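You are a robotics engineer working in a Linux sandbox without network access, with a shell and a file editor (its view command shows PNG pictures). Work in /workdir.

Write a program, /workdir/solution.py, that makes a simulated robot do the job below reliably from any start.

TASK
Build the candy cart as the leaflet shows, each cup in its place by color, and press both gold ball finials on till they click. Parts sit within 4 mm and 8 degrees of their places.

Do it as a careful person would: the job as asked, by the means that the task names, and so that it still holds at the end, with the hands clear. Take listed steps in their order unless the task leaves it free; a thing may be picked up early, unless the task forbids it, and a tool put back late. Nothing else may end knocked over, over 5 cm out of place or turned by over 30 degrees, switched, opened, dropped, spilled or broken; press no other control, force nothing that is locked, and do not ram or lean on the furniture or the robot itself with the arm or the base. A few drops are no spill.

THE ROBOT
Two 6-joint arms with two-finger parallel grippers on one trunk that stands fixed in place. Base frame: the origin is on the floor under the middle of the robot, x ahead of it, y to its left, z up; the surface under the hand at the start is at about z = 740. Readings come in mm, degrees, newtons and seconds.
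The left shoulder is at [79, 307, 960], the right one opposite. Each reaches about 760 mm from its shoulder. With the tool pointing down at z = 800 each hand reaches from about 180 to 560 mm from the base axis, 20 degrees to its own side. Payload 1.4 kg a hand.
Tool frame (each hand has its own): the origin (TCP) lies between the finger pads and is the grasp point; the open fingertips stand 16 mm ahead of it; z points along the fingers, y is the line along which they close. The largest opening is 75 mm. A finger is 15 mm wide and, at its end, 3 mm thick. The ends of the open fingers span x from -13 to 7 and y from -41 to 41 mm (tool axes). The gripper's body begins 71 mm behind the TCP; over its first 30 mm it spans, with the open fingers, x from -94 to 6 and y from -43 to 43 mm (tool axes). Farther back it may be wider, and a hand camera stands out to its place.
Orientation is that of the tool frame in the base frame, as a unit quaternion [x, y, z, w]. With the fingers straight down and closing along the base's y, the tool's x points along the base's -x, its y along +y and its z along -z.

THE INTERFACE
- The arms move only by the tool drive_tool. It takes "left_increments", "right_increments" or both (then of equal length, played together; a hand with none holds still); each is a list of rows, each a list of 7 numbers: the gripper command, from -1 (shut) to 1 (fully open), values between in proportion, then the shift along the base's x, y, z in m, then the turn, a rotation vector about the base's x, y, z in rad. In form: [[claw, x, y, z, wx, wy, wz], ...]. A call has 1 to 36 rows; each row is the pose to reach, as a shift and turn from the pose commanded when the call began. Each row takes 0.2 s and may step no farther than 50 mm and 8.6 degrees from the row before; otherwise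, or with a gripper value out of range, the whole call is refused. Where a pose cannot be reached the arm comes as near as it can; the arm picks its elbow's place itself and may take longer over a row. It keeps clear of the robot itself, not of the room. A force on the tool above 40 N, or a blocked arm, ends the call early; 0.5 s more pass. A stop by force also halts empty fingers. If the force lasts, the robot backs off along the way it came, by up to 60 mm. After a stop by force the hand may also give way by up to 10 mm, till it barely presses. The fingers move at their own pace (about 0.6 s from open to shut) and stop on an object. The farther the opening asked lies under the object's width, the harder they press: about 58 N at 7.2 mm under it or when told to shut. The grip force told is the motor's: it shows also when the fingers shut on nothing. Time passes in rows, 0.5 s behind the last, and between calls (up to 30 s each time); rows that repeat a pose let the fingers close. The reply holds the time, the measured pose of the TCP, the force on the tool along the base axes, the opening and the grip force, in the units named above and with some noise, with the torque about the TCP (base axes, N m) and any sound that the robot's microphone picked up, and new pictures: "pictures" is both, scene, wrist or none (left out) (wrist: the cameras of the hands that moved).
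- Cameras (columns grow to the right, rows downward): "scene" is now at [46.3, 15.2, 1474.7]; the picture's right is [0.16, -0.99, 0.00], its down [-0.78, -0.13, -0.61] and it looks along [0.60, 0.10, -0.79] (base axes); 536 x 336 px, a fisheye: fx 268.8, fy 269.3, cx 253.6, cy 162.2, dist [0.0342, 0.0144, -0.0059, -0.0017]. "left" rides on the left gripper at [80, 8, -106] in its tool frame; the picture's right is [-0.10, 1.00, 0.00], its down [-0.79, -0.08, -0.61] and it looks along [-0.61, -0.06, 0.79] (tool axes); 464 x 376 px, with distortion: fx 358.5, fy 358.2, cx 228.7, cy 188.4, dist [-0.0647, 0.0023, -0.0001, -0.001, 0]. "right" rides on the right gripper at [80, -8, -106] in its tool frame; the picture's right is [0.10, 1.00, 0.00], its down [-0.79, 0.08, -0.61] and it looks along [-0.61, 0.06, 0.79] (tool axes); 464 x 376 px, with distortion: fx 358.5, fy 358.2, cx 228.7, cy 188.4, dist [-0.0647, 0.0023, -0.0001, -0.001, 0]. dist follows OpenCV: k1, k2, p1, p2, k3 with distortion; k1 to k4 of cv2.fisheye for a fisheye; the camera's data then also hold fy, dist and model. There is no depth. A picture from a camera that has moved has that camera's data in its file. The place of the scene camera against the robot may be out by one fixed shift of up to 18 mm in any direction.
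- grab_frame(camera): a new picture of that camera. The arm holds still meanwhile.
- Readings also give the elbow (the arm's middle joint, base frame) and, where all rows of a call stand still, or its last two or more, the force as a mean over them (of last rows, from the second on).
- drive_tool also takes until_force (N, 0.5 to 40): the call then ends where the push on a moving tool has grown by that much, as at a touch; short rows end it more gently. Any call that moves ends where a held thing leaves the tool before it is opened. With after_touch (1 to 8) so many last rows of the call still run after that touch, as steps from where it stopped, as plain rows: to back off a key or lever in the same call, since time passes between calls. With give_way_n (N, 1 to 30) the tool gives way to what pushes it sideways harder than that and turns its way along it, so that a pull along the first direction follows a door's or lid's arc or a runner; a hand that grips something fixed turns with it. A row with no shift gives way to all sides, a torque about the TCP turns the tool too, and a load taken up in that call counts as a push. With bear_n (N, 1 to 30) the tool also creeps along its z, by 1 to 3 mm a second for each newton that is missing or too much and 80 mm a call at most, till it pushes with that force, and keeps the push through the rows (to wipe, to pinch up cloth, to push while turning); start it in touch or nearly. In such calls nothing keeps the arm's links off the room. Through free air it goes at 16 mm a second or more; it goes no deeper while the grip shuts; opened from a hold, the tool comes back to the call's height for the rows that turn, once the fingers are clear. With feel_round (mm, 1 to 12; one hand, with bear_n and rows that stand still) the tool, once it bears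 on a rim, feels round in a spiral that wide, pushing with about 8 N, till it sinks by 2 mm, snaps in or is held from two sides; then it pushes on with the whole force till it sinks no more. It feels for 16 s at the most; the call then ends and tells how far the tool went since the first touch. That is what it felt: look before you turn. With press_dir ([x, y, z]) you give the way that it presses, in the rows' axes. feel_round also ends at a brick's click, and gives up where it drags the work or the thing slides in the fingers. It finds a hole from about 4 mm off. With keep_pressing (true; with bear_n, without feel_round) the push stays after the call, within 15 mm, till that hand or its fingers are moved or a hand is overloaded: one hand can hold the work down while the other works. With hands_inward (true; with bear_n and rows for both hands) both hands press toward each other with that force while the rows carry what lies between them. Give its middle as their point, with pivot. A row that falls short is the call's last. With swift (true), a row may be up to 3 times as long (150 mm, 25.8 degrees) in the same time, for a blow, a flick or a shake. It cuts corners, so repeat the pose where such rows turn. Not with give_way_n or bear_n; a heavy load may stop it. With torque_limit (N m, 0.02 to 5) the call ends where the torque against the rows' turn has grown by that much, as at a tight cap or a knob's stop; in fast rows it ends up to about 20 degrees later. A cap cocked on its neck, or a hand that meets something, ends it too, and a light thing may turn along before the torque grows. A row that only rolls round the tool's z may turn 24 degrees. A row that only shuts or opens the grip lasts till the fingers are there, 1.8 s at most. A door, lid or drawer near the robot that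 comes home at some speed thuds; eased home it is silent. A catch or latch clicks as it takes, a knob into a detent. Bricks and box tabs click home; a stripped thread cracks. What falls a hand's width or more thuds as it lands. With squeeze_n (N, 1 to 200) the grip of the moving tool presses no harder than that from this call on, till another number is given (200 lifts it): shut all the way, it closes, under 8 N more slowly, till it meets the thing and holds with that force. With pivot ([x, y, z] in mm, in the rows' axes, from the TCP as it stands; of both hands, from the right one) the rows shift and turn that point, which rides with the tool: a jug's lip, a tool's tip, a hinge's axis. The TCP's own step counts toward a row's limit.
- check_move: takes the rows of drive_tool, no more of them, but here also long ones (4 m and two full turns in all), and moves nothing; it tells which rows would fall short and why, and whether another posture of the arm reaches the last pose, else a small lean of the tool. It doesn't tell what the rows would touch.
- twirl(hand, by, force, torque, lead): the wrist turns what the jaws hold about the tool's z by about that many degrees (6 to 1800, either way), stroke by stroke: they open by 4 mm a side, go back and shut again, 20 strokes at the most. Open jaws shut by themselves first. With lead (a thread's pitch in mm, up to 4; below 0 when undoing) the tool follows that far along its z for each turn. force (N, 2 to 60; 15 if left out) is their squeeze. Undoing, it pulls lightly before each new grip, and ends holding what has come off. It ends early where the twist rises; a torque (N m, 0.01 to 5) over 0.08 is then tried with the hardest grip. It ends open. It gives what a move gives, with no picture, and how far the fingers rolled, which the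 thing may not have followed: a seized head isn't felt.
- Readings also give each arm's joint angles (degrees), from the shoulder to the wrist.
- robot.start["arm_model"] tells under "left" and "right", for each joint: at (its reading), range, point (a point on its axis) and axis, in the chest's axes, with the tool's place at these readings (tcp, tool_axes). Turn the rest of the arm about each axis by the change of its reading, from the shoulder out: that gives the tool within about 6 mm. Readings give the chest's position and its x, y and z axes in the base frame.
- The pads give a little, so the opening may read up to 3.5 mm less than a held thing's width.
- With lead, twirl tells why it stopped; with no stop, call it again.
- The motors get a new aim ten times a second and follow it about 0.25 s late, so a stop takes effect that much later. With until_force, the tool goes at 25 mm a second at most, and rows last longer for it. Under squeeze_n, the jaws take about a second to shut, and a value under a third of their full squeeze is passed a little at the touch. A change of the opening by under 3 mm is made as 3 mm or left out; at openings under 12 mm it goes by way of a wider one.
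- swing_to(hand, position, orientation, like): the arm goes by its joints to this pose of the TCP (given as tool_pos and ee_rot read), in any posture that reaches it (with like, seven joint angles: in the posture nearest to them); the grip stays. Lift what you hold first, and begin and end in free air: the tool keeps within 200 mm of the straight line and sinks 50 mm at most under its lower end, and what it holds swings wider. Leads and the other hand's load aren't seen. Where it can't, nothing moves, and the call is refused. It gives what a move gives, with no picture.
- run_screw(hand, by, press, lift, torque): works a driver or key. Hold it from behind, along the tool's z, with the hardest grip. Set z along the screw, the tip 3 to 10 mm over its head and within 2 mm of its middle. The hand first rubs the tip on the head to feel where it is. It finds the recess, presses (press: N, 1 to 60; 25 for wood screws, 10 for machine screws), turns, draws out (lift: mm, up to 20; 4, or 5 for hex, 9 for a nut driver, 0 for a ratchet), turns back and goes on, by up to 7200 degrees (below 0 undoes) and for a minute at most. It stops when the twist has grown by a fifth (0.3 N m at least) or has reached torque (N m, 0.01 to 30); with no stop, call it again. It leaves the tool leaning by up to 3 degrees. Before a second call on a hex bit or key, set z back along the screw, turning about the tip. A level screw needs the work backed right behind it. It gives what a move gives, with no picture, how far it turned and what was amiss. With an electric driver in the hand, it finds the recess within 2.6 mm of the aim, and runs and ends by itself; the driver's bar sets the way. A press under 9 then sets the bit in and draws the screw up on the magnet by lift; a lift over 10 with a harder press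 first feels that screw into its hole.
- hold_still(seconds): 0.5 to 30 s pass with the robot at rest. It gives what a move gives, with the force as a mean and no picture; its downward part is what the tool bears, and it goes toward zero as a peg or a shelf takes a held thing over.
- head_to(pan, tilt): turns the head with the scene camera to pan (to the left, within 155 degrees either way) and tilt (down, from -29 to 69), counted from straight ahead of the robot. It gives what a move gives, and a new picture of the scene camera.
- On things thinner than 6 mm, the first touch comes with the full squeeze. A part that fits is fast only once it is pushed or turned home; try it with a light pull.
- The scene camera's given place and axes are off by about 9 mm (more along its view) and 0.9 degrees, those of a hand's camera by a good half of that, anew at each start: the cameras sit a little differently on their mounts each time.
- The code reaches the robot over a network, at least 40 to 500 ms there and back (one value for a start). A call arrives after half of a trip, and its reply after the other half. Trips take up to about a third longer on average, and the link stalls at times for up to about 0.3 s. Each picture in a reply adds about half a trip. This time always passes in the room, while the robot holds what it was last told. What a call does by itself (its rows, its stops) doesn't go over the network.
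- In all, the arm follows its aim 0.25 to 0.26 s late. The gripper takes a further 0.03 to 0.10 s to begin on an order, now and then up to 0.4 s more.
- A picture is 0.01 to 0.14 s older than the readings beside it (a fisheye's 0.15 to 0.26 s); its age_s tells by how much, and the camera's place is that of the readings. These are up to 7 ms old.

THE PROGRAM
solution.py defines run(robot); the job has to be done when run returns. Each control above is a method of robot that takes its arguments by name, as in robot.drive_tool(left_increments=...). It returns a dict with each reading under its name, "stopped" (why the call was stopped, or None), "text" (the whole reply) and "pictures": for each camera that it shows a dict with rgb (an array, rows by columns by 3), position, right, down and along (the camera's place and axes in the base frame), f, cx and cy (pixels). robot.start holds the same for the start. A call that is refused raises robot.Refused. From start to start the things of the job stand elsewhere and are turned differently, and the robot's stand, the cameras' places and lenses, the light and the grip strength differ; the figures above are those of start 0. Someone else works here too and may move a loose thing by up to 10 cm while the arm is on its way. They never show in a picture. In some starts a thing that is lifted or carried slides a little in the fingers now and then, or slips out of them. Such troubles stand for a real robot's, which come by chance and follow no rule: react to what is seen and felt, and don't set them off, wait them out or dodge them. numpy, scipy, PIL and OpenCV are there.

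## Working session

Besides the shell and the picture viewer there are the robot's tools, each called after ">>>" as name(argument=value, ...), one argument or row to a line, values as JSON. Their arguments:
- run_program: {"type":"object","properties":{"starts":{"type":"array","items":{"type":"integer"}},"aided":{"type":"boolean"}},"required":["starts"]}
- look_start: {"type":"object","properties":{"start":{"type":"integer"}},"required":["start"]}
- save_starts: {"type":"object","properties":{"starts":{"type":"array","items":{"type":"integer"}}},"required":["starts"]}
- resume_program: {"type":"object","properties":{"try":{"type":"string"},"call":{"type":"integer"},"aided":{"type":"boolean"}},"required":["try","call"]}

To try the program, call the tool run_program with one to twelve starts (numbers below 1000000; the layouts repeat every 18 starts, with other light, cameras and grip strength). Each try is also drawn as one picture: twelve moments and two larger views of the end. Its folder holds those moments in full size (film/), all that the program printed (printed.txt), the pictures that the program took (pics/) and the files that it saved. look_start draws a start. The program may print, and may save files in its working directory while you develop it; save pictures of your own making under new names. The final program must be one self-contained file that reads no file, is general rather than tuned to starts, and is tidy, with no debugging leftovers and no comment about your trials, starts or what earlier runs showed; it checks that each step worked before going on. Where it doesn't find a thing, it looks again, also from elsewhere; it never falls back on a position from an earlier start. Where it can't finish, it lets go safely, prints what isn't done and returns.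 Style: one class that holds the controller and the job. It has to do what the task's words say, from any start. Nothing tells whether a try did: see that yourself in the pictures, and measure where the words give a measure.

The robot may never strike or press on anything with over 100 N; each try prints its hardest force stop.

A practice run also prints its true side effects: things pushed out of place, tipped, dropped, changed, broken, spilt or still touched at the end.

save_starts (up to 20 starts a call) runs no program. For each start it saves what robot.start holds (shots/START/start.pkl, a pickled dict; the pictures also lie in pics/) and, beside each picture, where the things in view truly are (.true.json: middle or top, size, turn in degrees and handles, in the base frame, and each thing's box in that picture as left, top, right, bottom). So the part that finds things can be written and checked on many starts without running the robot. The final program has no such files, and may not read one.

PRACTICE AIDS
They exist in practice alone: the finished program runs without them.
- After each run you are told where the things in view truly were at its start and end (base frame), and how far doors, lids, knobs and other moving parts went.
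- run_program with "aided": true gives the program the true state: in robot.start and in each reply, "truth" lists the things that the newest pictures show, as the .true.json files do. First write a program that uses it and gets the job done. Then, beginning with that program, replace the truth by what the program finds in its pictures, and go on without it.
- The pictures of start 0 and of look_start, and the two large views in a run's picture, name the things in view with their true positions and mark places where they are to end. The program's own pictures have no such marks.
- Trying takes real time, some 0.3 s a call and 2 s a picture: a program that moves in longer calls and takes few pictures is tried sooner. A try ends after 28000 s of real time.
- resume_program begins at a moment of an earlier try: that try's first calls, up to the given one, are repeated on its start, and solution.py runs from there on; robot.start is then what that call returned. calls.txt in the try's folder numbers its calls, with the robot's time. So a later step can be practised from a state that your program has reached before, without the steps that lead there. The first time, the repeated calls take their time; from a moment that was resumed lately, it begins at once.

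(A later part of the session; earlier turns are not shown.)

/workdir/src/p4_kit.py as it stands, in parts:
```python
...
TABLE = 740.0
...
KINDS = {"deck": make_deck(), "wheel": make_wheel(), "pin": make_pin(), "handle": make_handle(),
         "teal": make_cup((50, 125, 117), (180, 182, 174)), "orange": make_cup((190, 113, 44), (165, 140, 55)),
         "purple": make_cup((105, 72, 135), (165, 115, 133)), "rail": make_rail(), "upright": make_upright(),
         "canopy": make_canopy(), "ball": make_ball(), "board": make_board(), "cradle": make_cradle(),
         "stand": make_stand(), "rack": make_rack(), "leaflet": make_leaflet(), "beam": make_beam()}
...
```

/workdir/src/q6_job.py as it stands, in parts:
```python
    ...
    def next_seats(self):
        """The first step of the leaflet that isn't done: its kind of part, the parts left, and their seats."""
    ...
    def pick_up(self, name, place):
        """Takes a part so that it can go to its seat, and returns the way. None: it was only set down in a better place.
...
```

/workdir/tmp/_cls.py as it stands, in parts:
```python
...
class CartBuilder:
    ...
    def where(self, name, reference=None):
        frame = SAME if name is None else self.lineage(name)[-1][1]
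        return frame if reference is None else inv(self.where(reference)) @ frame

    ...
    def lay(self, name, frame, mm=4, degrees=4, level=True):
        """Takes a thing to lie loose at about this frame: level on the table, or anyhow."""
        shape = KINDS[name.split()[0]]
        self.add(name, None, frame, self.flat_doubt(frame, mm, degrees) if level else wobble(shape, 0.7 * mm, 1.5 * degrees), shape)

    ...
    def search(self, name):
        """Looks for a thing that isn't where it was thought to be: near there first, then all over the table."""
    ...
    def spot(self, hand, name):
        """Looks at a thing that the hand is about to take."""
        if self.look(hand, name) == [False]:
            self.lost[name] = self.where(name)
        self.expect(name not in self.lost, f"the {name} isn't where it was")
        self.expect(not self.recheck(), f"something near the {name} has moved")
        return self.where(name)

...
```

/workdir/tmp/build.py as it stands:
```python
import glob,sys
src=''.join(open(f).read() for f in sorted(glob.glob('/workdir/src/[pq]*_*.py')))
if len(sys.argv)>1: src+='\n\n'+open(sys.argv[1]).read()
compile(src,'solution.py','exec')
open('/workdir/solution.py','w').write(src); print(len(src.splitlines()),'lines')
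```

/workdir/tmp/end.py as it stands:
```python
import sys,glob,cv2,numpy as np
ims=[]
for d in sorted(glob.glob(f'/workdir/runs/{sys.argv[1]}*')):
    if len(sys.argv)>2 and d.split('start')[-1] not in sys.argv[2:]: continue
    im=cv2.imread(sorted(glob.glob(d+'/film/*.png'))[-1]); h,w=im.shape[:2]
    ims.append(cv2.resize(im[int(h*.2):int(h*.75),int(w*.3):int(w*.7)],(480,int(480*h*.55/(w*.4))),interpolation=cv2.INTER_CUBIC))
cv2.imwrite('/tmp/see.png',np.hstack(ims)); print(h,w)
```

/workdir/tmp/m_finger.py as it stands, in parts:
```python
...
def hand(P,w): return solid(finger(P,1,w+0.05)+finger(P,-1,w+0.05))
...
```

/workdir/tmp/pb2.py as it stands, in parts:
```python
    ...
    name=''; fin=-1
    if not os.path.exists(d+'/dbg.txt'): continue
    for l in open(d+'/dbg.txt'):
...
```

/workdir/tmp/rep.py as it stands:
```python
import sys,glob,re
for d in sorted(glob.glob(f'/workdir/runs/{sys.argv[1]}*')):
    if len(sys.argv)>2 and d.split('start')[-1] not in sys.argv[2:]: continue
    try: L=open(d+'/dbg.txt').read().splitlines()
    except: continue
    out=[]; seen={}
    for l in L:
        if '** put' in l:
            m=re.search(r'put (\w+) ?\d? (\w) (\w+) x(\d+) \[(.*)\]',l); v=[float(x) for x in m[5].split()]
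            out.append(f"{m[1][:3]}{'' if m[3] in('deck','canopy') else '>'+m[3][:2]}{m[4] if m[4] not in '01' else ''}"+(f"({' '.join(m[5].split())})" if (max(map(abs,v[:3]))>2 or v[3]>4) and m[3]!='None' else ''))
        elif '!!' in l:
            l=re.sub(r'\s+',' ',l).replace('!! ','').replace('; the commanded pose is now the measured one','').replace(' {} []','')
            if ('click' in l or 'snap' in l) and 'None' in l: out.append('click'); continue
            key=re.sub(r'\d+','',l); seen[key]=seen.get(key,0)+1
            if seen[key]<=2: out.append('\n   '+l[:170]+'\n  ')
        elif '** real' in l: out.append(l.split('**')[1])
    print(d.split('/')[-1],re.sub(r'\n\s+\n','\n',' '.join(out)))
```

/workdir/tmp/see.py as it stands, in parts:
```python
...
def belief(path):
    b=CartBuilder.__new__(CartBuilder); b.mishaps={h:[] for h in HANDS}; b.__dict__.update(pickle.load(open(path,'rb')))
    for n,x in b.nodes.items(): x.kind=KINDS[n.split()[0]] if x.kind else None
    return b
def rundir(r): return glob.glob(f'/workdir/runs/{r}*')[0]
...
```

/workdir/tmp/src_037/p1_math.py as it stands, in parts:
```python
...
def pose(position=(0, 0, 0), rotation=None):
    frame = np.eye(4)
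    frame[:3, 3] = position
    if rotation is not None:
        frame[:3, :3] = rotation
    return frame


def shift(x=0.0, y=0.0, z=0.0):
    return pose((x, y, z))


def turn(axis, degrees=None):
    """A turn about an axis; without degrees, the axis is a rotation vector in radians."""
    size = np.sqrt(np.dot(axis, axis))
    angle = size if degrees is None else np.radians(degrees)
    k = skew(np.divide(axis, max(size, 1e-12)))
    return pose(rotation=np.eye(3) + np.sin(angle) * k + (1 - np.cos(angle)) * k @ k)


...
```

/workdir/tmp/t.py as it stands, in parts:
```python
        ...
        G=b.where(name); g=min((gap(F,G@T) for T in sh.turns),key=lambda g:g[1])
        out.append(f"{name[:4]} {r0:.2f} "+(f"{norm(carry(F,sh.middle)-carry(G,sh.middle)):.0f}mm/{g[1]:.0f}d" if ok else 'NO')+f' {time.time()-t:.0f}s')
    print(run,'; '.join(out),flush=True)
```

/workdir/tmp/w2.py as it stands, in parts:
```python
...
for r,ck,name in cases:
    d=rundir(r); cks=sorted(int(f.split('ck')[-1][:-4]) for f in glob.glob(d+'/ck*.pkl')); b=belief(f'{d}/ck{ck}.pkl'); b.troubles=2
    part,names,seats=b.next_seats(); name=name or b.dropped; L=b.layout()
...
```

```bash
cd /workdir/tmp; cat > bl.py <<'E'
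from see import *
import time,re
for run in sys.argv[1:]:
    d=rundir(run); ck=re.search(r'\[(\d+)\] == step ball',open(d+'/dbg.txt').read()).group(1)
    for ang in (90,135,180):
        b=belief(f'{d}/ck{ck}.pkl'); part,names,seats=b.next_seats(); name=names[0]; T=b.where(name); sh=KINDS['ball']
        R=turn(Z,b.random.uniform(0,360))@turn(X,ang); b.lay(name,shift(T[0,3],T[1,3],TABLE+11.3)@R@pose(-sh.middle))
        out=[]; b.take=lambda way: out.append(f'take {way.hand[0]}#{way.number} {way.cost:.0f}')
        def put(way,spot): out.append(f'put {np.degrees(np.arccos(np.clip(spot.frame[2,2],-1,1))):.0f}'); b.lay(name,spot.frame@way.turned)
        b.put=put; b.juggle=lambda *a: out.append('JUGGLE') or 1
        t=time.time()
        for k in range(3):
            if b.pick_up(name,seats[0]): break
        print(run,ang,out,f'{time.time()-t:.0f}s',flush=True)
E
OMP_NUM_THREADS=1 timeout 550 python3 bl.py 038_start105 038_start91 037_start85
```

```text
038_start105 90 ['take r#8 12'] 0s
038_start105 135 ['take r#29 10', 'put 75', 'take r#8 12'] 65s
038_start105 180 ['take r#13 10', 'put 105', 'take r#28 16'] 61s
038_start91 90 ['take r#26 12'] 0s
038_start91 135 ['take r#29 9', 'put 75', 'take r#7 5'] 71s
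038_start91 180 ['take r#32 10', 'put 105', 'take r#28 13'] 73s
037_start85 90 ['take r#29 10', 'put 75', 'take r#7 4'] 85s
037_start85 135 ['take r#32 11', 'put 105', 'take r#27 11'] 75s
037_start85 180 ['take r#32 10', 'put 105', 'take r#27 11'] 72s
```

```bash
cd /workdir/tmp; echo '{"try":"043_start105","call":615}' > cfg.json; python3 build.py x_dev.py
```

```text
2359 lines
```

>>> resume_program(
  try="043_start105",
  call=615,
)

```text
start 105: the program ran to its end; ended at 1499 s after 199 calls; force stops 0; side effects: none; picture: runs/044_start105/film.png
truly, at the start (base frame, mm): plywood cart deck middle [550.0, 145.0, 784.0], turned 86.0 degrees; pink cart wheel middle [395.0, 457.0, 791.0], turned -90.0 degrees; gold axle pin middle [427.0, 160.0, 754.0], turned 104.0 degrees; white scalloped rail middle [455.0, 405.0, 765.0], turned -90.0 degrees; white cart upright middle [580.0, 450.0, 817.0], turned -90.0 degrees; pink cart wheel middle [395.0, 353.0, 791.0], turned -90.0 degrees; gold axle pin middle [414.0, 28.0, 754.0], turned -23.0 degrees; white scalloped rail middle [515.0, 405.0, 765.0], turned -90.0 degrees; white cart upright middle [580.0, 360.0, 817.0], turned -90.0 degrees; teal candy cup middle [500.0, -210.0, 757.0], turned -106.0 degrees; orange candy cup middle [517.0, -311.0, 757.0], turned 18.0 degrees; purple candy cup middle [469.0, -106.0, 757.0], turned -141.0 degrees; striped canopy middle [654.0, -199.0, 759.0], turned -78.0 degrees; candy chalkboard middle [385.0, -137.0, 784.0], turned -90.0 degrees; cart handle middle [375.0, 170.0, 761.0], turned 0.0 degrees; gold ball finial middle [354.0, -187.0, 751.0], turned -169.0 degrees
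truly, at the end (base frame, mm): plywood cart deck middle [547.0, 47.0, 784.0], turned 151.0 degrees; pink cart wheel middle [473.0, 22.0, 786.0], turned 152.0 degrees; white scalloped rail middle [546.0, 92.0, 812.0], turned 151.0 degrees; white cart upright middle [610.0, 12.0, 864.0], turned -119.0 degrees; pink cart wheel middle [528.0, 122.0, 786.0], turned -29.0 degrees; white scalloped rail middle [509.0, 24.0, 812.0], turned 151.0 degrees; white cart upright middle [444.0, 103.0, 864.0], turned -118.0 degrees; teal candy cup middle [575.0, 32.0, 817.0], turned -129.0 degrees; orange candy cup middle [528.0, 58.0, 817.0], turned -36.0 degrees; purple candy cup middle [480.0, 84.0, 817.0], turned -141.0 degrees; striped canopy middle [527.0, 58.0, 920.0], turned -29.0 degrees; candy chalkboard middle [527.0, 58.0, 965.0], turned -29.0 degrees; cart handle middle [651.0, -9.0, 818.0], turned -29.0 degrees; gold ball finial middle [444.0, 103.0, 935.0], turned -122.0 degrees; gold ball finial middle [610.0, 12.0, 935.0], turned 29.0 degrees; white bearing disc middle [385.0, -595.0, 744.0], turned -90.0 degrees
The cart is built.
```

```bash
cd /workdir/tmp; python3 rep.py 044 | cut -c1-300 | tail -4; echo '{}' > cfg.json; cp -r ../src src_045
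```

```text
044_start105 bal>No click bal2 click bal boa3  real 691 cpu 88
```

>>> run_program(
  starts=[106,107,108,109,110,111],
)

```text
start 106: the program ran to its end; ended at 1273 s after 602 calls; force stops 0; side effects: none; picture: runs/045_start106/film.png
truly, at the start (base frame, mm): plywood cart deck middle [565.0, 97.0, 784.0], turned -15.0 degrees; pink cart wheel middle [395.0, 407.0, 791.0], turned -90.0 degrees; white scalloped rail middle [455.0, 355.0, 765.0], turned -90.0 degrees; white cart upright middle [580.0, 400.0, 817.0], turned -90.0 degrees; pink cart wheel middle [395.0, 303.0, 791.0], turned -90.0 degrees; gold axle pin middle [353.0, -163.0, 754.0], turned 65.0 degrees; white scalloped rail middle [515.0, 355.0, 765.0], turned -90.0 degrees; white cart upright middle [580.0, 310.0, 817.0], turned -90.0 degrees; teal candy cup middle [516.0, -168.0, 757.0], turned -87.0 degrees; orange candy cup middle [431.0, -391.0, 757.0], turned 105.0 degrees; purple candy cup middle [449.0, -137.0, 757.0], turned 69.0 degrees; striped canopy middle [612.0, -176.0, 759.0], turned 94.0 degrees; candy chalkboard middle [385.0, -187.0, 784.0], turned -90.0 degrees; cart handle middle [375.0, 120.0, 761.0], turned 0.0 degrees; gold ball finial middle [337.0, -248.0, 751.0], turned -102.0 degrees; gold ball finial middle [350.0, -432.0, 751.0], turned -158.0 degrees
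truly, at the end (base frame, mm): plywood cart deck middle [428.0, 13.0, 784.0], turned 15.0 degrees; pink cart wheel middle [465.0, 81.0, 786.0], turned 15.0 degrees; white scalloped rail middle [441.0, 56.0, 812.0], turned -165.0 degrees; white cart upright middle [543.0, 42.0, 864.0], turned -76.0 degrees; pink cart wheel middle [494.0, -29.0, 786.0], turned -165.0 degrees; gold axle pin middle [461.0, 96.0, 794.0], turned -25.0 degrees; white scalloped rail middle [460.0, -19.0, 812.0], turned -165.0 degrees; white cart upright middle [359.0, -5.0, 864.0], turned -75.0 degrees; teal candy cup middle [398.0, 6.0, 817.0], turned -16.0 degrees; orange candy cup middle [450.0, 19.0, 817.0], turned 108.0 degrees; purple candy cup middle [503.0, 33.0, 817.0], turned 99.0 degrees; striped canopy middle [451.0, 19.0, 921.0], turned -165.0 degrees; candy chalkboard middle [451.0, 19.0, 965.0], turned -165.0 degrees; cart handle middle [315.0, -18.0, 818.0], turned 14.0 degrees; gold ball finial middle [543.0, 42.0, 935.0], turned -118.0 degrees; gold ball finial middle [359.0, -5.0, 935.0], turned -96.0 degrees
The cart is built.

start 107: the program ran to its end; ended at 928 s after 542 calls; force stops 0; side effects: none; picture: runs/045_start107/film.png
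truly, at the start (base frame, mm): plywood cart deck middle [375.0, 72.0, 784.0], turned 84.0 degrees; pink cart wheel middle [245.0, 357.0, 791.0], turned -90.0 degrees; gold axle pin middle [367.0, -258.0, 754.0], turned -11.0 degrees; white scalloped rail middle [305.0, 305.0, 765.0], turned -90.0 degrees; white cart upright middle [430.0, 350.0, 817.0], turned -90.0 degrees; pink cart wheel middle [245.0, 253.0, 791.0], turned -90.0 degrees; gold axle pin middle [243.0, -63.0, 754.0], turned -58.0 degrees; white scalloped rail middle [365.0, 305.0, 765.0], turned -90.0 degrees; white cart upright middle [430.0, 260.0, 817.0], turned -90.0 degrees; teal candy cup middle [311.0, -261.0, 757.0], turned 49.0 degrees; orange candy cup middle [353.0, -432.0, 757.0], turned 71.0 degrees; purple candy cup middle [350.0, -174.0, 757.0], turned -58.0 degrees; striped canopy middle [486.0, -278.0, 759.0], turned -99.0 degrees; candy chalkboard middle [235.0, -237.0, 784.0], turned -90.0 degrees; cart handle middle [225.0, 70.0, 761.0], turned 0.0 degrees; gold ball finial middle [279.0, -334.0, 751.0], turned -168.0 degrees
truly, at the end (base frame, mm): plywood cart deck middle [390.0, -7.0, 784.0], turned 165.0 degrees; pink cart wheel middle [353.0, 61.0, 786.0], turned 164.0 degrees; white scalloped rail middle [378.0, 36.0, 812.0], turned 165.0 degrees; white cart upright middle [276.0, 23.0, 864.0], turned 75.0 degrees; pink cart wheel middle [324.0, -49.0, 786.0], turned 166.0 degrees; gold axle pin middle [358.0, 76.0, 794.0], turned 107.0 degrees; white scalloped rail middle [358.0, -39.0, 812.0], turned -15.0 degrees; white cart upright middle [459.0, -26.0, 864.0], turned -105.0 degrees; teal candy cup middle [420.0, -15.0, 817.0], turned 145.0 degrees; orange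 candy cup middle [368.0, -1.0, 817.0], turned 40.0 degrees; purple candy cup middle [316.0, 13.0, 817.0], turned -41.0 degrees; striped canopy middle [367.0, -2.0, 920.0], turned 165.0 degrees; candy chalkboard middle [367.0, -2.0, 965.0], turned -15.0 degrees; cart handle middle [504.0, -38.0, 818.0], turned -15.0 degrees; gold ball finial middle [459.0, -26.0, 935.0], turned 147.0 degrees; gold ball finial middle [276.0, 23.0, 935.0], turned 74.0 degrees
The cart is built.

start 108: the program ran to its end; ended at 1088 s after 618 calls; force stops 0; side effects: none; picture: runs/045_start108/film.png
truly, at the start (base frame, mm): plywood cart deck middle [369.0, 17.0, 784.0], turned -103.0 degrees; pink cart wheel middle [245.0, 357.0, 791.0], turned -90.0 degrees; white scalloped rail middle [305.0, 305.0, 765.0], turned -90.0 degrees; white cart upright middle [430.0, 350.0, 817.0], turned -90.0 degrees; pink cart wheel middle [245.0, 253.0, 791.0], turned -90.0 degrees; white scalloped rail middle [365.0, 305.0, 765.0], turned -90.0 degrees; white cart upright middle [430.0, 260.0, 817.0], turned -90.0 degrees; teal candy cup middle [408.0, -195.0, 757.0], turned -49.0 degrees; orange candy cup middle [380.0, -367.0, 757.0], turned -97.0 degrees; purple candy cup middle [329.0, -220.0, 757.0], turned 15.0 degrees; striped canopy middle [573.0, -253.0, 759.0], turned -75.0 degrees; candy chalkboard middle [235.0, -237.0, 784.0], turned -90.0 degrees; cart handle middle [225.0, 70.0, 761.0], turned 0.0 degrees; gold ball finial middle [246.0, -349.0, 751.0], turned -81.0 degrees; gold ball finial middle [269.0, -411.0, 751.0], turned -25.0 degrees; leaflet middle [620.0, 122.0, 873.0], turned -86.0 degrees
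truly, at the end (base frame, mm): plywood cart deck middle [385.0, -31.0, 784.0], turned 151.0 degrees; pink cart wheel middle [311.0, -55.0, 786.0], turned 151.0 degrees; gold axle pin middle [374.0, 59.0, 794.0], turned -138.0 degrees; white scalloped rail middle [384.0, 14.0, 812.0], turned 150.0 degrees; white cart upright middle [282.0, 27.0, 864.0], turned 60.0 degrees; pink cart wheel middle [367.0, 45.0, 786.0], turned -29.0 degrees; white scalloped rail middle [346.0, -54.0, 812.0], turned -29.0 degrees; white cart upright middle [448.0, -67.0, 864.0], turned -119.0 degrees; teal candy cup middle [413.0, -46.0, 817.0], turned -67.0 degrees; orange candy cup middle [366.0, -19.0, 817.0], turned -8.0 degrees; purple candy cup middle [319.0, 7.0, 817.0], turned 52.0 degrees; striped canopy middle [365.0, -20.0, 920.0], turned -30.0 degrees; candy chalkboard middle [365.0, -20.0, 965.0], turned -30.0 degrees; cart handle middle [488.0, -88.0, 818.0], turned -29.0 degrees; gold ball finial middle [448.0, -67.0, 935.0], turned 53.0 degrees; gold ball finial middle [282.0, 27.0, 935.0], turned 96.0 degrees
the deck isn't where it was
The cart is built.

start 109: the program ran to its end; ended at 1232 s after 617 calls; force stops 0; side effects: none; picture: runs/045_start109/film.png
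truly, at the start (base frame, mm): plywood cart deck middle [393.0, 106.0, 784.0], turned -91.0 degrees; pink cart wheel middle [295.0, 407.0, 791.0], turned -90.0 degrees; white scalloped rail middle [355.0, 355.0, 765.0], turned -90.0 degrees; white cart upright middle [480.0, 400.0, 817.0], turned -90.0 degrees; pink cart wheel middle [295.0, 303.0, 791.0], turned -90.0 degrees; gold axle pin middle [277.0, -374.0, 754.0], turned -107.0 degrees; white scalloped rail middle [415.0, 355.0, 765.0], turned -90.0 degrees; white cart upright middle [480.0, 310.0, 817.0], turned -90.0 degrees; teal candy cup middle [454.0, -96.0, 757.0], turned 171.0 degrees; orange candy cup middle [345.0, -407.0, 757.0], turned -4.0 degrees; purple candy cup middle [385.0, -152.0, 757.0], turned 66.0 degrees; striped canopy middle [489.0, -258.0, 759.0], turned -90.0 degrees; candy chalkboard middle [285.0, -187.0, 784.0], turned -90.0 degrees; cart handle middle [275.0, 120.0, 761.0], turned 0.0 degrees; gold ball finial middle [264.0, -280.0, 751.0], turned 135.0 degrees; gold ball finial middle [390.0, -308.0, 751.0], turned 133.0 degrees
truly, at the end (base frame, mm): plywood cart deck middle [449.0, 27.0, 784.0], turned 150.0 degrees; pink cart wheel middle [374.0, 4.0, 786.0], turned 150.0 degrees; gold axle pin middle [438.0, 117.0, 794.0], turned -151.0 degrees; white scalloped rail middle [410.0, 5.0, 812.0], turned 150.0 degrees; white cart upright middle [511.0, -8.0, 864.0], turned -120.0 degrees; pink cart wheel middle [431.0, 103.0, 786.0], turned -30.0 degrees; white scalloped rail middle [448.0, 72.0, 812.0], turned 150.0 degrees; white cart upright middle [346.0, 86.0, 864.0], turned -120.0 degrees; teal candy cup middle [475.0, 12.0, 817.0], turned 156.0 degrees;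 orange candy cup middle [428.0, 38.0, 817.0], turned -58.0 degrees; purple candy cup middle [382.0, 65.0, 817.0], turned 156.0 degrees; striped canopy middle [428.0, 39.0, 920.0], turned -30.0 degrees; candy chalkboard middle [428.0, 39.0, 965.0], turned -30.0 degrees; cart handle middle [551.0, -31.0, 818.0], turned -30.0 degrees; gold ball finial middle [346.0, 86.0, 935.0], turned 105.0 degrees; gold ball finial middle [511.0, -8.0, 935.0], turned 73.0 degrees
The cart is built.

start 110: the program ran to its end; ended at 1545 s after 903 calls; force stops 0; side effects: none; picture: runs/045_start110/film.png
truly, at the start (base frame, mm): plywood cart deck middle [651.0, 12.0, 784.0], turned 94.0 degrees; pink cart wheel middle [395.0, 357.0, 791.0], turned -90.0 degrees; gold axle pin middle [539.0, 68.0, 754.0], turned 94.0 degrees; white scalloped rail middle [455.0, 305.0, 765.0], turned -90.0 degrees; white cart upright middle [580.0, 350.0, 817.0], turned -90.0 degrees; pink cart wheel middle [395.0, 253.0, 791.0], turned -90.0 degrees; white scalloped rail middle [515.0, 305.0, 765.0], turned -90.0 degrees; white cart upright middle [580.0, 260.0, 817.0], turned -90.0 degrees; teal candy cup middle [427.0, -162.0, 757.0], turned -14.0 degrees; orange candy cup middle [514.0, -409.0, 757.0], turned -120.0 degrees; purple candy cup middle [667.0, -198.0, 757.0], turned 81.0 degrees; striped canopy middle [762.0, -320.0, 759.0], turned -176.0 degrees; candy chalkboard middle [385.0, -237.0, 784.0], turned -90.0 degrees; cart handle middle [375.0, 70.0, 761.0], turned 0.0 degrees; gold ball finial middle [437.0, -305.0, 751.0], turned 79.0 degrees; gold ball finial middle [382.0, -484.0, 751.0], turned 129.0 degrees
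truly, at the end (base frame, mm): plywood cart deck middle [496.0, -56.0, 784.0], turned -7.0 degrees; pink cart wheel middle [555.0, -6.0, 786.0], turned 173.0 degrees; white scalloped rail middle [523.0, -20.0, 812.0], turned 173.0 degrees; white cart upright middle [612.0, -71.0, 864.0], turned -97.0 degrees; pink cart wheel middle [541.0, -119.0, 786.0], turned 173.0 degrees; white scalloped rail middle [514.0, -98.0, 812.0], turned 173.0 degrees; white cart upright middle [424.0, -47.0, 864.0], turned -97.0 degrees; teal candy cup middle [465.0, -53.0, 817.0], turned -25.0 degrees; orange candy cup middle [518.0, -58.0, 817.0], turned -82.0 degrees; purple candy cup middle [572.0, -65.0, 817.0], turned 94.0 degrees; striped canopy middle [517.0, -59.0, 920.0], turned 173.0 degrees; candy chalkboard middle [517.0, -60.0, 965.0], turned 173.0 degrees; cart handle middle [378.0, -43.0, 818.0], turned -7.0 degrees; gold ball finial middle [424.0, -47.0, 935.0], turned 117.0 degrees; gold ball finial middle [612.0, -71.0, 935.0], turned 139.0 degrees; white bearing disc middle [385.0, -695.0, 744.0], turned -90.0 degrees
the left arm was held up
The cart is built.

start 111: the program ran to its end; ended at 1361 s after 640 calls; force stops 0; side effects: none; picture: runs/045_start111/film.png
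truly, at the start (base frame, mm): plywood cart deck middle [502.0, 118.0, 784.0], turned -98.0 degrees; pink cart wheel middle [345.0, 407.0, 791.0], turned -90.0 degrees; gold axle pin middle [640.0, 22.0, 754.0], turned -30.0 degrees; white scalloped rail middle [405.0, 355.0, 765.0], turned -90.0 degrees; white cart upright middle [530.0, 400.0, 817.0], turned -90.0 degrees; pink cart wheel middle [345.0, 303.0, 791.0], turned -90.0 degrees; gold axle pin middle [286.0, -51.0, 754.0], turned 48.0 degrees; white scalloped rail middle [465.0, 355.0, 765.0], turned -90.0 degrees; white cart upright middle [530.0, 310.0, 817.0], turned -90.0 degrees; teal candy cup middle [402.0, -229.0, 757.0], turned -174.0 degrees; orange candy cup middle [476.0, -344.0, 757.0], turned 80.0 degrees; purple candy cup middle [407.0, -62.0, 757.0], turned 97.0 degrees; striped canopy middle [556.0, -175.0, 759.0], turned 91.0 degrees; candy chalkboard middle [335.0, -187.0, 784.0], turned -90.0 degrees; cart handle middle [325.0, 120.0, 761.0], turned 0.0 degrees; gold ball finial middle [363.0, -290.0, 751.0], turned 41.0 degrees
truly, at the end (base frame, mm): plywood cart deck middle [443.0, 122.0, 784.0], turned -75.0 degrees; pink cart wheel middle [402.0, 56.0, 786.0], turned 105.0 degrees; gold axle pin middle [387.0, 51.0, 794.0], turned 45.0 degrees; white scalloped rail middle [411.0, 90.0, 812.0], turned 105.0 degrees; white cart upright middle [474.0, 8.0, 864.0], turned -165.0 degrees; pink cart wheel middle [512.0, 86.0, 786.0], turned 105.0 degrees; white scalloped rail middle [486.0, 110.0, 812.0], turned 105.0 degrees; white cart upright middle [424.0, 192.0, 864.0], turned -165.0 degrees; teal candy cup middle [436.0, 152.0, 817.0], turned 156.0 degrees; orange candy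 cup middle [449.0, 99.0, 817.0], turned 112.0 degrees; purple candy cup middle [463.0, 48.0, 817.0], turned 160.0 degrees; striped canopy middle [450.0, 100.0, 920.0], turned 105.0 degrees; candy chalkboard middle [450.0, 100.0, 965.0], turned -75.0 degrees; cart handle middle [410.0, 236.0, 818.0], turned 106.0 degrees; gold ball finial middle [424.0, 192.0, 935.0], turned 119.0 degrees; gold ball finial middle [474.0, 8.0, 935.0], turned 18.0 degrees
the deck isn't where it was
The cart is built.
```

```bash
cd /workdir/tmp; python3 rep.py 045 | cut -c1-260; python3 end.py 045 2>&1 | tail -2
```

```text
045_start106 dec>No whe whe pin pin han2 tea ora pur rai2 rai upr upr2 can2 click bal click bal boa  real 1813 cpu 190
045_start107 dec>No whe whe pin pin han tea ora2 pur rai rai upr2 upr can click bal click bal boa  real 1545 cpu 242
045_start108 
   [33] TROUBLE the deck isn't where it was
   [46] find deck 4 True [364.8 -6.3 806. ] -> [405.4 55.6 806. ] [ 0. -0. 1.]
   [46] at deck None [410. 78.1 784.1] x [-0.2 -1. -0. ] y [ 1. -0.2 -0. ] z [ 0. -0. 1.]
   dec>No whe whe2 pin3 boa>st4 pin 
   [246] find deck 2 False [365.7 -17.9 805.3] -> [365.7 -17.9 805.3] [0. 0. 1.]
   han tea ora pur rai rai2 upr upr2 can click bal click bal boa  real 1853 cpu 346
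045_start109 dec>No whe whe pin pin 
   [168] find deck 2 False [428.1 39. 805.7] -> [428.1 39. 805.7] [ 0. -0. 1.]
   han tea ora pur rai rai2 upr upr2 can click bal3 click bal boa3  real 1944 cpu 230
045_start110 
   [49] stopped in row 20 (left hand): the held thing left the tool
   [49] TROUBLE the left arm was held up
   [67] at deck None [502.2 -72.8 784.1] x [ 1. -0.2 0. ] y [0.2 1. 0. ] z [-0. -0. 1.]
   dec>No whe4 whe pin pin2 han tea ora pur rai rai3 upr upr3 can click bal3 click bal2 boa2  real 2548 cpu 275
045_start111 
   [33] TROUBLE the deck isn't where it was
   [46] find deck 4 True [499.6 94.6 806. ] -> [424. 60. 806.] [0. 0. 1.]
   [46] at deck None [427. 82.7 784.1] x [-0.1 -1. 0. ] y [ 1. -0.1 -0. ] z [0. 0. 1.]
   dec>No whe whe2 pin pin2 
   [225] at pin 1 deck [531. 89.3 793.5] x [ 0.3 -1. -0. ] y [ 1. 0.3 -0. ] z [ 0. -0. 1.]
   han tea ora 
   [311] find deck 2 False [451.6 99.9 805.5] -> [451.6 99.9 805.5] [-0. 0. 1.]
   [314] find deck 2 False [451.6 99.9 805.5] -> [451.6 99.9 805.5] [-0. 0. 1.]
   pur rai rai upr upr3 can click bal click bal2 boa2  real 1988 cpu 271
400 640
```

View /tmp/see.png

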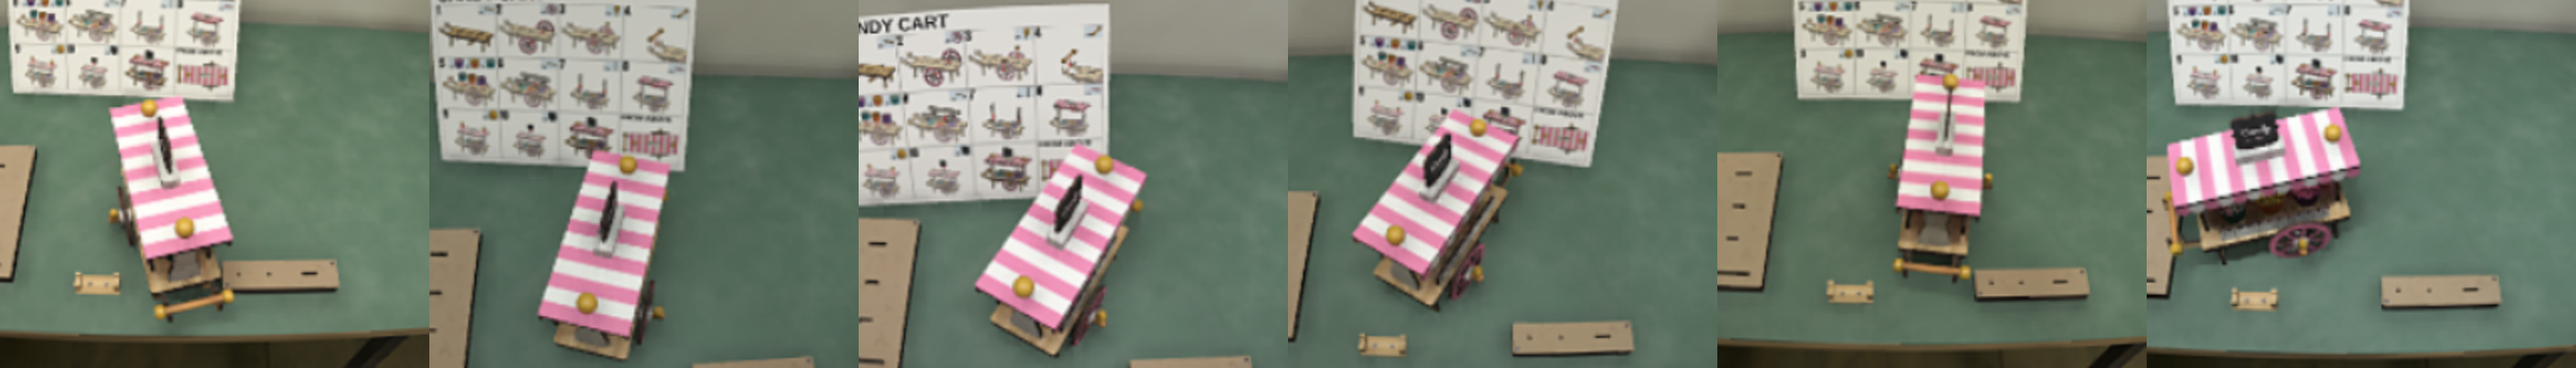

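>>> run_program(
  starts=[112,113,114,115,116,117],
)

```text
start 112: the program ran to its end; ended at 718 s after 358 calls; force stops 0; side effects: none; picture: runs/046_start112/film.png
truly, at the start (base frame, mm): plywood cart deck middle [500.0, 157.0, 784.0], turned -90.0 degrees; pink cart wheel middle [345.0, 457.0, 791.0], turned -90.0 degrees; gold axle pin middle [598.0, -44.0, 754.0], turned 90.0 degrees; white scalloped rail middle [405.0, 405.0, 765.0], turned -90.0 degrees; white cart upright middle [530.0, 450.0, 817.0], turned -90.0 degrees; pink cart wheel middle [345.0, 353.0, 791.0], turned -90.0 degrees; gold axle pin middle [366.0, 125.0, 754.0], turned -94.0 degrees; white scalloped rail middle [465.0, 405.0, 765.0], turned -90.0 degrees; white cart upright middle [530.0, 360.0, 817.0], turned -90.0 degrees; teal candy cup middle [381.0, -216.0, 757.0], turned 129.0 degrees; orange candy cup middle [394.0, -353.0, 757.0], turned -144.0 degrees; purple candy cup middle [473.0, -27.0, 757.0], turned 33.0 degrees; striped canopy middle [525.0, -199.0, 759.0], turned -92.0 degrees; candy chalkboard middle [335.0, -137.0, 784.0], turned -90.0 degrees; cart handle middle [325.0, 170.0, 761.0], turned 0.0 degrees; gold ball finial middle [292.0, -238.0, 751.0], turned -135.0 degrees
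truly, at the end (base frame, mm): plywood cart deck middle [466.0, 160.0, 784.0], turned -167.0 degrees; pink cart wheel middle [427.0, 93.0, 786.0], turned -167.0 degrees; gold axle pin middle [398.0, 219.0, 794.0], turned 46.0 degrees; white scalloped rail middle [405.0, 405.0, 765.0], turned -90.0 degrees; white cart upright middle [530.0, 450.0, 817.0], turned -90.0 degrees; pink cart wheel middle [401.0, 204.0, 786.0], turned -167.0 degrees; white scalloped rail middle [465.0, 405.0, 765.0], turned -90.0 degrees; white cart upright middle [530.0, 360.0, 817.0], turned -90.0 degrees; teal candy cup middle [381.0, -216.0, 757.0], turned 129.0 degrees; orange candy cup middle [394.0, -353.0, 757.0], turned -144.0 degrees; purple candy cup middle [473.0, -27.0, 757.0], turned 33.0 degrees; striped canopy middle [525.0, -199.0, 759.0], turned -92.0 degrees; candy chalkboard middle [335.0, -137.0, 784.0], turned -90.0 degrees; cart handle middle [325.0, 170.0, 761.0], turned 0.0 degrees; gold ball finial middle [292.0, -238.0, 751.0], turned -135.0 degrees; gold ball finial middle [308.0, -360.0, 751.0], turned -91.0 degrees
something near the wheel 1 has moved
no arm can fit the pin 1
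no arm can fit the pin 1
no arm can fit the pin 1
no arm can fit the pin 1
no arm can fit the pin 1
no arm can fit the pin 1
no arm can fit the pin 1
no arm can fit the pin 1
no arm can fit the pin 1
no arm can fit the pin 1
Not fitted: pin 1, handle, teal, orange, purple, rail 1, rail 2, upright 1, upright 2, canopy, ball 1, ball 2, board

start 113: the program ran to its end; ended at 968 s after 570 calls; force stops 0; side effects: none; picture: runs/046_start113/film.png
truly, at the start (base frame, mm): plywood cart deck middle [514.0, 76.0, 784.0], turned 95.0 degrees; pink cart wheel middle [345.0, 357.0, 791.0], turned -90.0 degrees; gold axle pin middle [443.0, -410.0, 754.0], turned -1.0 degrees; white scalloped rail middle [405.0, 305.0, 765.0], turned -90.0 degrees; white cart upright middle [530.0, 350.0, 817.0], turned -90.0 degrees; pink cart wheel middle [345.0, 253.0, 791.0], turned -90.0 degrees; gold axle pin middle [439.0, -108.0, 754.0], turned 94.0 degrees; white scalloped rail middle [465.0, 305.0, 765.0], turned -90.0 degrees; teal candy cup middle [400.0, -207.0, 757.0], turned 79.0 degrees; orange candy cup middle [451.0, -287.0, 757.0], turned 16.0 degrees; purple candy cup middle [491.0, -194.0, 757.0], turned 1.0 degrees; striped canopy middle [590.0, -282.0, 759.0], turned 90.0 degrees; candy chalkboard middle [335.0, -237.0, 784.0], turned -90.0 degrees; cart handle middle [325.0, 70.0, 761.0], turned 0.0 degrees; gold ball finial middle [302.0, -321.0, 751.0], turned -78.0 degrees; gold ball finial middle [301.0, -470.0, 751.0], turned 46.0 degrees
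truly, at the end (base frame, mm): plywood cart deck middle [484.0, 4.0, 784.0], turned 135.0 degrees; pink cart wheel middle [406.0, 1.0, 786.0], turned -45.0 degrees; white scalloped rail middle [440.0, -8.0, 812.0], turned 135.0 degrees; white cart upright middle [535.0, -47.0, 864.0], turned -135.0 degrees; pink cart wheel middle [487.0, 82.0, 786.0], turned -45.0 degrees; gold axle pin middle [498.0, 93.0, 794.0], turned -43.0 degrees; white scalloped rail middle [495.0, 48.0, 812.0], turned -45.0 degrees; white cart upright middle [401.0, 87.0, 864.0], turned -135.0 degrees; teal candy cup middle [505.0, -18.0, 817.0], turned 128.0 degrees; orange candy cup middle [468.0, 20.0, 817.0], turned -46.0 degrees; purple candy cup middle [430.0, 59.0, 817.0], turned 20.0 degrees; striped canopy middle [468.0, 21.0, 920.0], turned 135.0 degrees; candy chalkboard middle [467.0, 21.0, 965.0], turned -45.0 degrees; cart handle middle [568.0, -79.0, 818.0], turned -45.0 degrees; gold ball finial middle [535.0, -47.0, 935.0], turned -135.0 degrees; gold ball finial middle [401.0, 87.0, 935.0], turned 106.0 degrees
The cart is built.

start 114: the program ran to its end; ended at 1087 s after 622 calls; force stops 0; side effects: none; picture: runs/046_start114/film.png
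truly, at the start (base frame, mm): plywood cart deck middle [527.0, 103.0, 784.0], turned 112.0 degrees; pink cart wheel middle [345.0, 407.0, 791.0], turned -90.0 degrees; gold axle pin middle [567.0, -152.0, 754.0], turned 125.0 degrees; white scalloped rail middle [405.0, 355.0, 765.0], turned -90.0 degrees; white cart upright middle [530.0, 400.0, 817.0], turned -90.0 degrees; pink cart wheel middle [345.0, 303.0, 791.0], turned -90.0 degrees; gold axle pin middle [573.0, -225.0, 754.0], turned -142.0 degrees; white scalloped rail middle [465.0, 355.0, 765.0], turned -90.0 degrees; white cart upright middle [530.0, 310.0, 817.0], turned -90.0 degrees; teal candy cup middle [460.0, -206.0, 757.0], turned -98.0 degrees; orange candy cup middle [319.0, -354.0, 757.0], turned 97.0 degrees; purple candy cup middle [416.0, -131.0, 757.0], turned -53.0 degrees; striped canopy middle [722.0, -284.0, 759.0], turned -32.0 degrees; candy chalkboard middle [335.0, -187.0, 784.0], turned -90.0 degrees; cart handle middle [325.0, 120.0, 761.0], turned 0.0 degrees; gold ball finial middle [456.0, -262.0, 751.0], turned 10.0 degrees
truly, at the end (base frame, mm): plywood cart deck middle [428.0, 30.0, 784.0], turned 28.0 degrees; pink cart wheel middle [448.0, 105.0, 786.0], turned 28.0 degrees; gold axle pin middle [440.0, 119.0, 794.0], turned 95.0 degrees; white scalloped rail middle [467.0, 6.0, 812.0], turned -152.0 degrees; white cart upright middle [532.0, 86.0, 864.0], turned 118.0 degrees; pink cart wheel middle [502.0, 5.0, 786.0], turned -152.0 degrees; white scalloped rail middle [430.0, 75.0, 812.0], turned -152.0 degrees; white cart upright middle [364.0, -4.0, 864.0], turned -62.0 degrees; teal candy cup middle [402.0, 16.0, 817.0], turned -56.0 degrees; orange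 candy cup middle [449.0, 41.0, 817.0], turned 82.0 degrees; purple candy cup middle [496.0, 66.0, 817.0], turned -24.0 degrees; striped canopy middle [448.0, 40.0, 920.0], turned 28.0 degrees; candy chalkboard middle [448.0, 40.0, 965.0], turned -152.0 degrees; cart handle middle [325.0, -26.0, 818.0], turned 28.0 degrees; gold ball finial middle [532.0, 86.0, 935.0], turned 11.0 degrees; gold ball finial middle [364.0, -4.0, 935.0], turned 61.0 degrees
The cart is built.

start 115: the program ran to its end; ended at 1235 s after 680 calls; force stops 0; side effects: none; picture: runs/046_start115/film.png
truly, at the start (base frame, mm): plywood cart deck middle [510.0, 89.0, 784.0], turned -86.0 degrees; pink cart wheel middle [345.0, 407.0, 791.0], turned -90.0 degrees; gold axle pin middle [452.0, -128.0, 754.0], turned -169.0 degrees; white scalloped rail middle [405.0, 355.0, 765.0], turned -90.0 degrees; white cart upright middle [530.0, 400.0, 817.0], turned -90.0 degrees; pink cart wheel middle [345.0, 303.0, 791.0], turned -90.0 degrees; gold axle pin middle [482.0, -110.0, 754.0], turned 104.0 degrees; white scalloped rail middle [465.0, 355.0, 765.0], turned -90.0 degrees; white cart upright middle [530.0, 310.0, 817.0], turned -90.0 degrees; teal candy cup middle [438.0, -204.0, 757.0], turned -152.0 degrees; orange candy cup middle [473.0, -351.0, 757.0], turned -58.0 degrees; purple candy cup middle [312.0, -11.0, 757.0], turned 85.0 degrees; striped canopy middle [606.0, -246.0, 759.0], turned -80.0 degrees; candy chalkboard middle [335.0, -187.0, 784.0], turned -90.0 degrees; cart handle middle [325.0, 120.0, 761.0], turned 0.0 degrees; gold ball finial middle [290.0, -193.0, 751.0], turned -108.0 degrees
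truly, at the end (base frame, mm): plywood cart deck middle [491.0, 2.0, 784.0], turned 150.0 degrees; pink cart wheel middle [475.0, 78.0, 786.0], turned 150.0 degrees; gold axle pin middle [483.0, 92.0, 794.0], turned 83.0 degrees; white scalloped rail middle [491.0, 48.0, 812.0], turned 149.0 degrees; white cart upright middle [553.0, -34.0, 864.0], turned -120.0 degrees; pink cart wheel middle [417.0, -20.0, 786.0], turned 150.0 degrees; white scalloped rail middle [452.0, -20.0, 812.0], turned 150.0 degrees; white cart upright middle [390.0, 62.0, 864.0], turned -120.0 degrees; teal candy cup middle [518.0, -13.0, 817.0], turned 172.0 degrees; orange candy cup middle [472.0, 15.0, 817.0], turned -102.0 degrees; purple candy cup middle [425.0, 41.0, 817.0], turned 176.0 degrees; striped canopy middle [471.0, 14.0, 920.0], turned -31.0 degrees; candy chalkboard middle [471.0, 13.0, 965.0], turned -31.0 degrees; cart handle middle [593.0, -58.0, 818.0], turned -30.0 degrees; gold ball finial middle [553.0, -35.0, 935.0], turned 162.0 degrees; gold ball finial middle [389.0, 62.0, 935.0], turned 98.0 degrees
the right arm was held up
The cart is built.

start 116: the program ran to its end; ended at 1040 s after 624 calls; force stops 0; side effects: none; picture: runs/046_start116/film.png
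truly, at the start (base frame, mm): plywood cart deck middle [557.0, 121.0, 784.0], turned 99.0 degrees; pink cart wheel middle [395.0, 407.0, 791.0], turned -90.0 degrees; gold axle pin middle [415.0, -162.0, 754.0], turned 53.0 degrees; white scalloped rail middle [455.0, 355.0, 765.0], turned -90.0 degrees; white cart upright middle [580.0, 400.0, 817.0], turned -90.0 degrees; pink cart wheel middle [395.0, 303.0, 791.0], turned -90.0 degrees; gold axle pin middle [354.0, -347.0, 754.0], turned 47.0 degrees; white scalloped rail middle [515.0, 355.0, 765.0], turned -90.0 degrees; white cart upright middle [580.0, 310.0, 817.0], turned -90.0 degrees; teal candy cup middle [450.0, -255.0, 757.0], turned -80.0 degrees; orange candy cup middle [465.0, -377.0, 757.0], turned 107.0 degrees; purple candy cup middle [552.0, -118.0, 757.0], turned -99.0 degrees; striped canopy middle [684.0, -286.0, 759.0], turned -33.0 degrees; candy chalkboard middle [385.0, -187.0, 784.0], turned -90.0 degrees; cart handle middle [375.0, 120.0, 761.0], turned 0.0 degrees; gold ball finial middle [476.0, -178.0, 751.0], turned -58.0 degrees
truly, at the end (base frame, mm): plywood cart deck middle [399.0, -17.0, 784.0], turned -2.0 degrees; pink cart wheel middle [450.0, -76.0, 786.0], turned 178.0 degrees; white scalloped rail middle [421.0, -57.0, 812.0], turned 178.0 degrees; white cart upright middle [518.0, -22.0, 864.0], turned -92.0 degrees; pink cart wheel middle [455.0, 38.0, 786.0], turned 178.0 degrees; white scalloped rail middle [424.0, 21.0, 812.0], turned 178.0 degrees; white cart upright middle [327.0, -14.0, 864.0], turned -92.0 degrees; teal candy cup middle [369.0, -17.0, 817.0], turned -47.0 degrees; orange candy cup middle [423.0, -17.0, 817.0], turned 145.0 degrees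; purple candy cup middle [477.0, -20.0, 817.0], turned -130.0 degrees; striped canopy middle [422.0, -19.0, 920.0], turned -2.0 degrees; candy chalkboard middle [422.0, -18.0, 965.0], turned 178.0 degrees; cart handle middle [281.0, -14.0, 818.0], turned -2.0 degrees; gold ball finial middle [518.0, -22.0, 935.0], turned -105.0 degrees; gold ball finial middle [327.0, -14.0, 935.0], turned -140.0 degrees; white bearing disc middle [385.0, -645.0, 744.0], turned -90.0 degrees
The cart is built.

start 117: the program ran to its end; ended at 1476 s after 786 calls; force stops 0; side effects: none; picture: runs/046_start117/film.png
truly, at the start (base frame, mm): plywood cart deck middle [596.0, 60.0, 784.0], turned -103.0 degrees; pink cart wheel middle [395.0, 357.0, 791.0], turned -90.0 degrees; gold axle pin middle [635.0, -118.0, 754.0], turned 130.0 degrees; white scalloped rail middle [455.0, 305.0, 765.0], turned -90.0 degrees; white cart upright middle [580.0, 350.0, 817.0], turned -90.0 degrees; pink cart wheel middle [395.0, 253.0, 791.0], turned -90.0 degrees; gold axle pin middle [519.0, -215.0, 754.0], turned 156.0 degrees; white scalloped rail middle [515.0, 305.0, 765.0], turned -90.0 degrees; white cart upright middle [580.0, 260.0, 817.0], turned -90.0 degrees; teal candy cup middle [472.0, -241.0, 757.0], turned -177.0 degrees; orange candy cup middle [484.0, -363.0, 757.0], turned 59.0 degrees; purple candy cup middle [444.0, -160.0, 757.0], turned -25.0 degrees; striped canopy middle [601.0, -275.0, 759.0], turned -90.0 degrees; candy chalkboard middle [385.0, -237.0, 784.0], turned -90.0 degrees; cart handle middle [375.0, 70.0, 761.0], turned 0.0 degrees; gold ball finial middle [407.0, -401.0, 751.0], turned 39.0 degrees
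truly, at the end (base frame, mm): plywood cart deck middle [526.0, -32.0, 784.0], turned 165.0 degrees; pink cart wheel middle [490.0, 37.0, 786.0], turned 165.0 degrees; white scalloped rail middle [514.0, 12.0, 812.0], turned 165.0 degrees; white cart upright middle [596.0, -50.0, 864.0], turned -105.0 degrees; pink cart wheel middle [460.0, -73.0, 786.0], turned 165.0 degrees; gold axle pin middle [493.0, 52.0, 794.0], turned 60.0 degrees; white scalloped rail middle [494.0, -63.0, 812.0], turned 165.0 degrees; white cart upright middle [412.0, -1.0, 864.0], turned -105.0 degrees; teal candy cup middle [556.0, -40.0, 817.0], turned -116.0 degrees; orange candy cup middle [503.0, -26.0, 817.0], turned 47.0 degrees; purple candy cup middle [451.0, -11.0, 817.0], turned -11.0 degrees; striped canopy middle [504.0, -26.0, 920.0], turned -15.0 degrees; candy chalkboard middle [504.0, -26.0, 965.0], turned 165.0 degrees; cart handle middle [640.0, -62.0, 818.0], turned -15.0 degrees; gold ball finial middle [412.0, -1.0, 935.0], turned 133.0 degrees; gold ball finial middle [596.0, -50.0, 935.0], turned -134.0 degrees
the ball 1 slipped out of the fingers
The cart is built.
```

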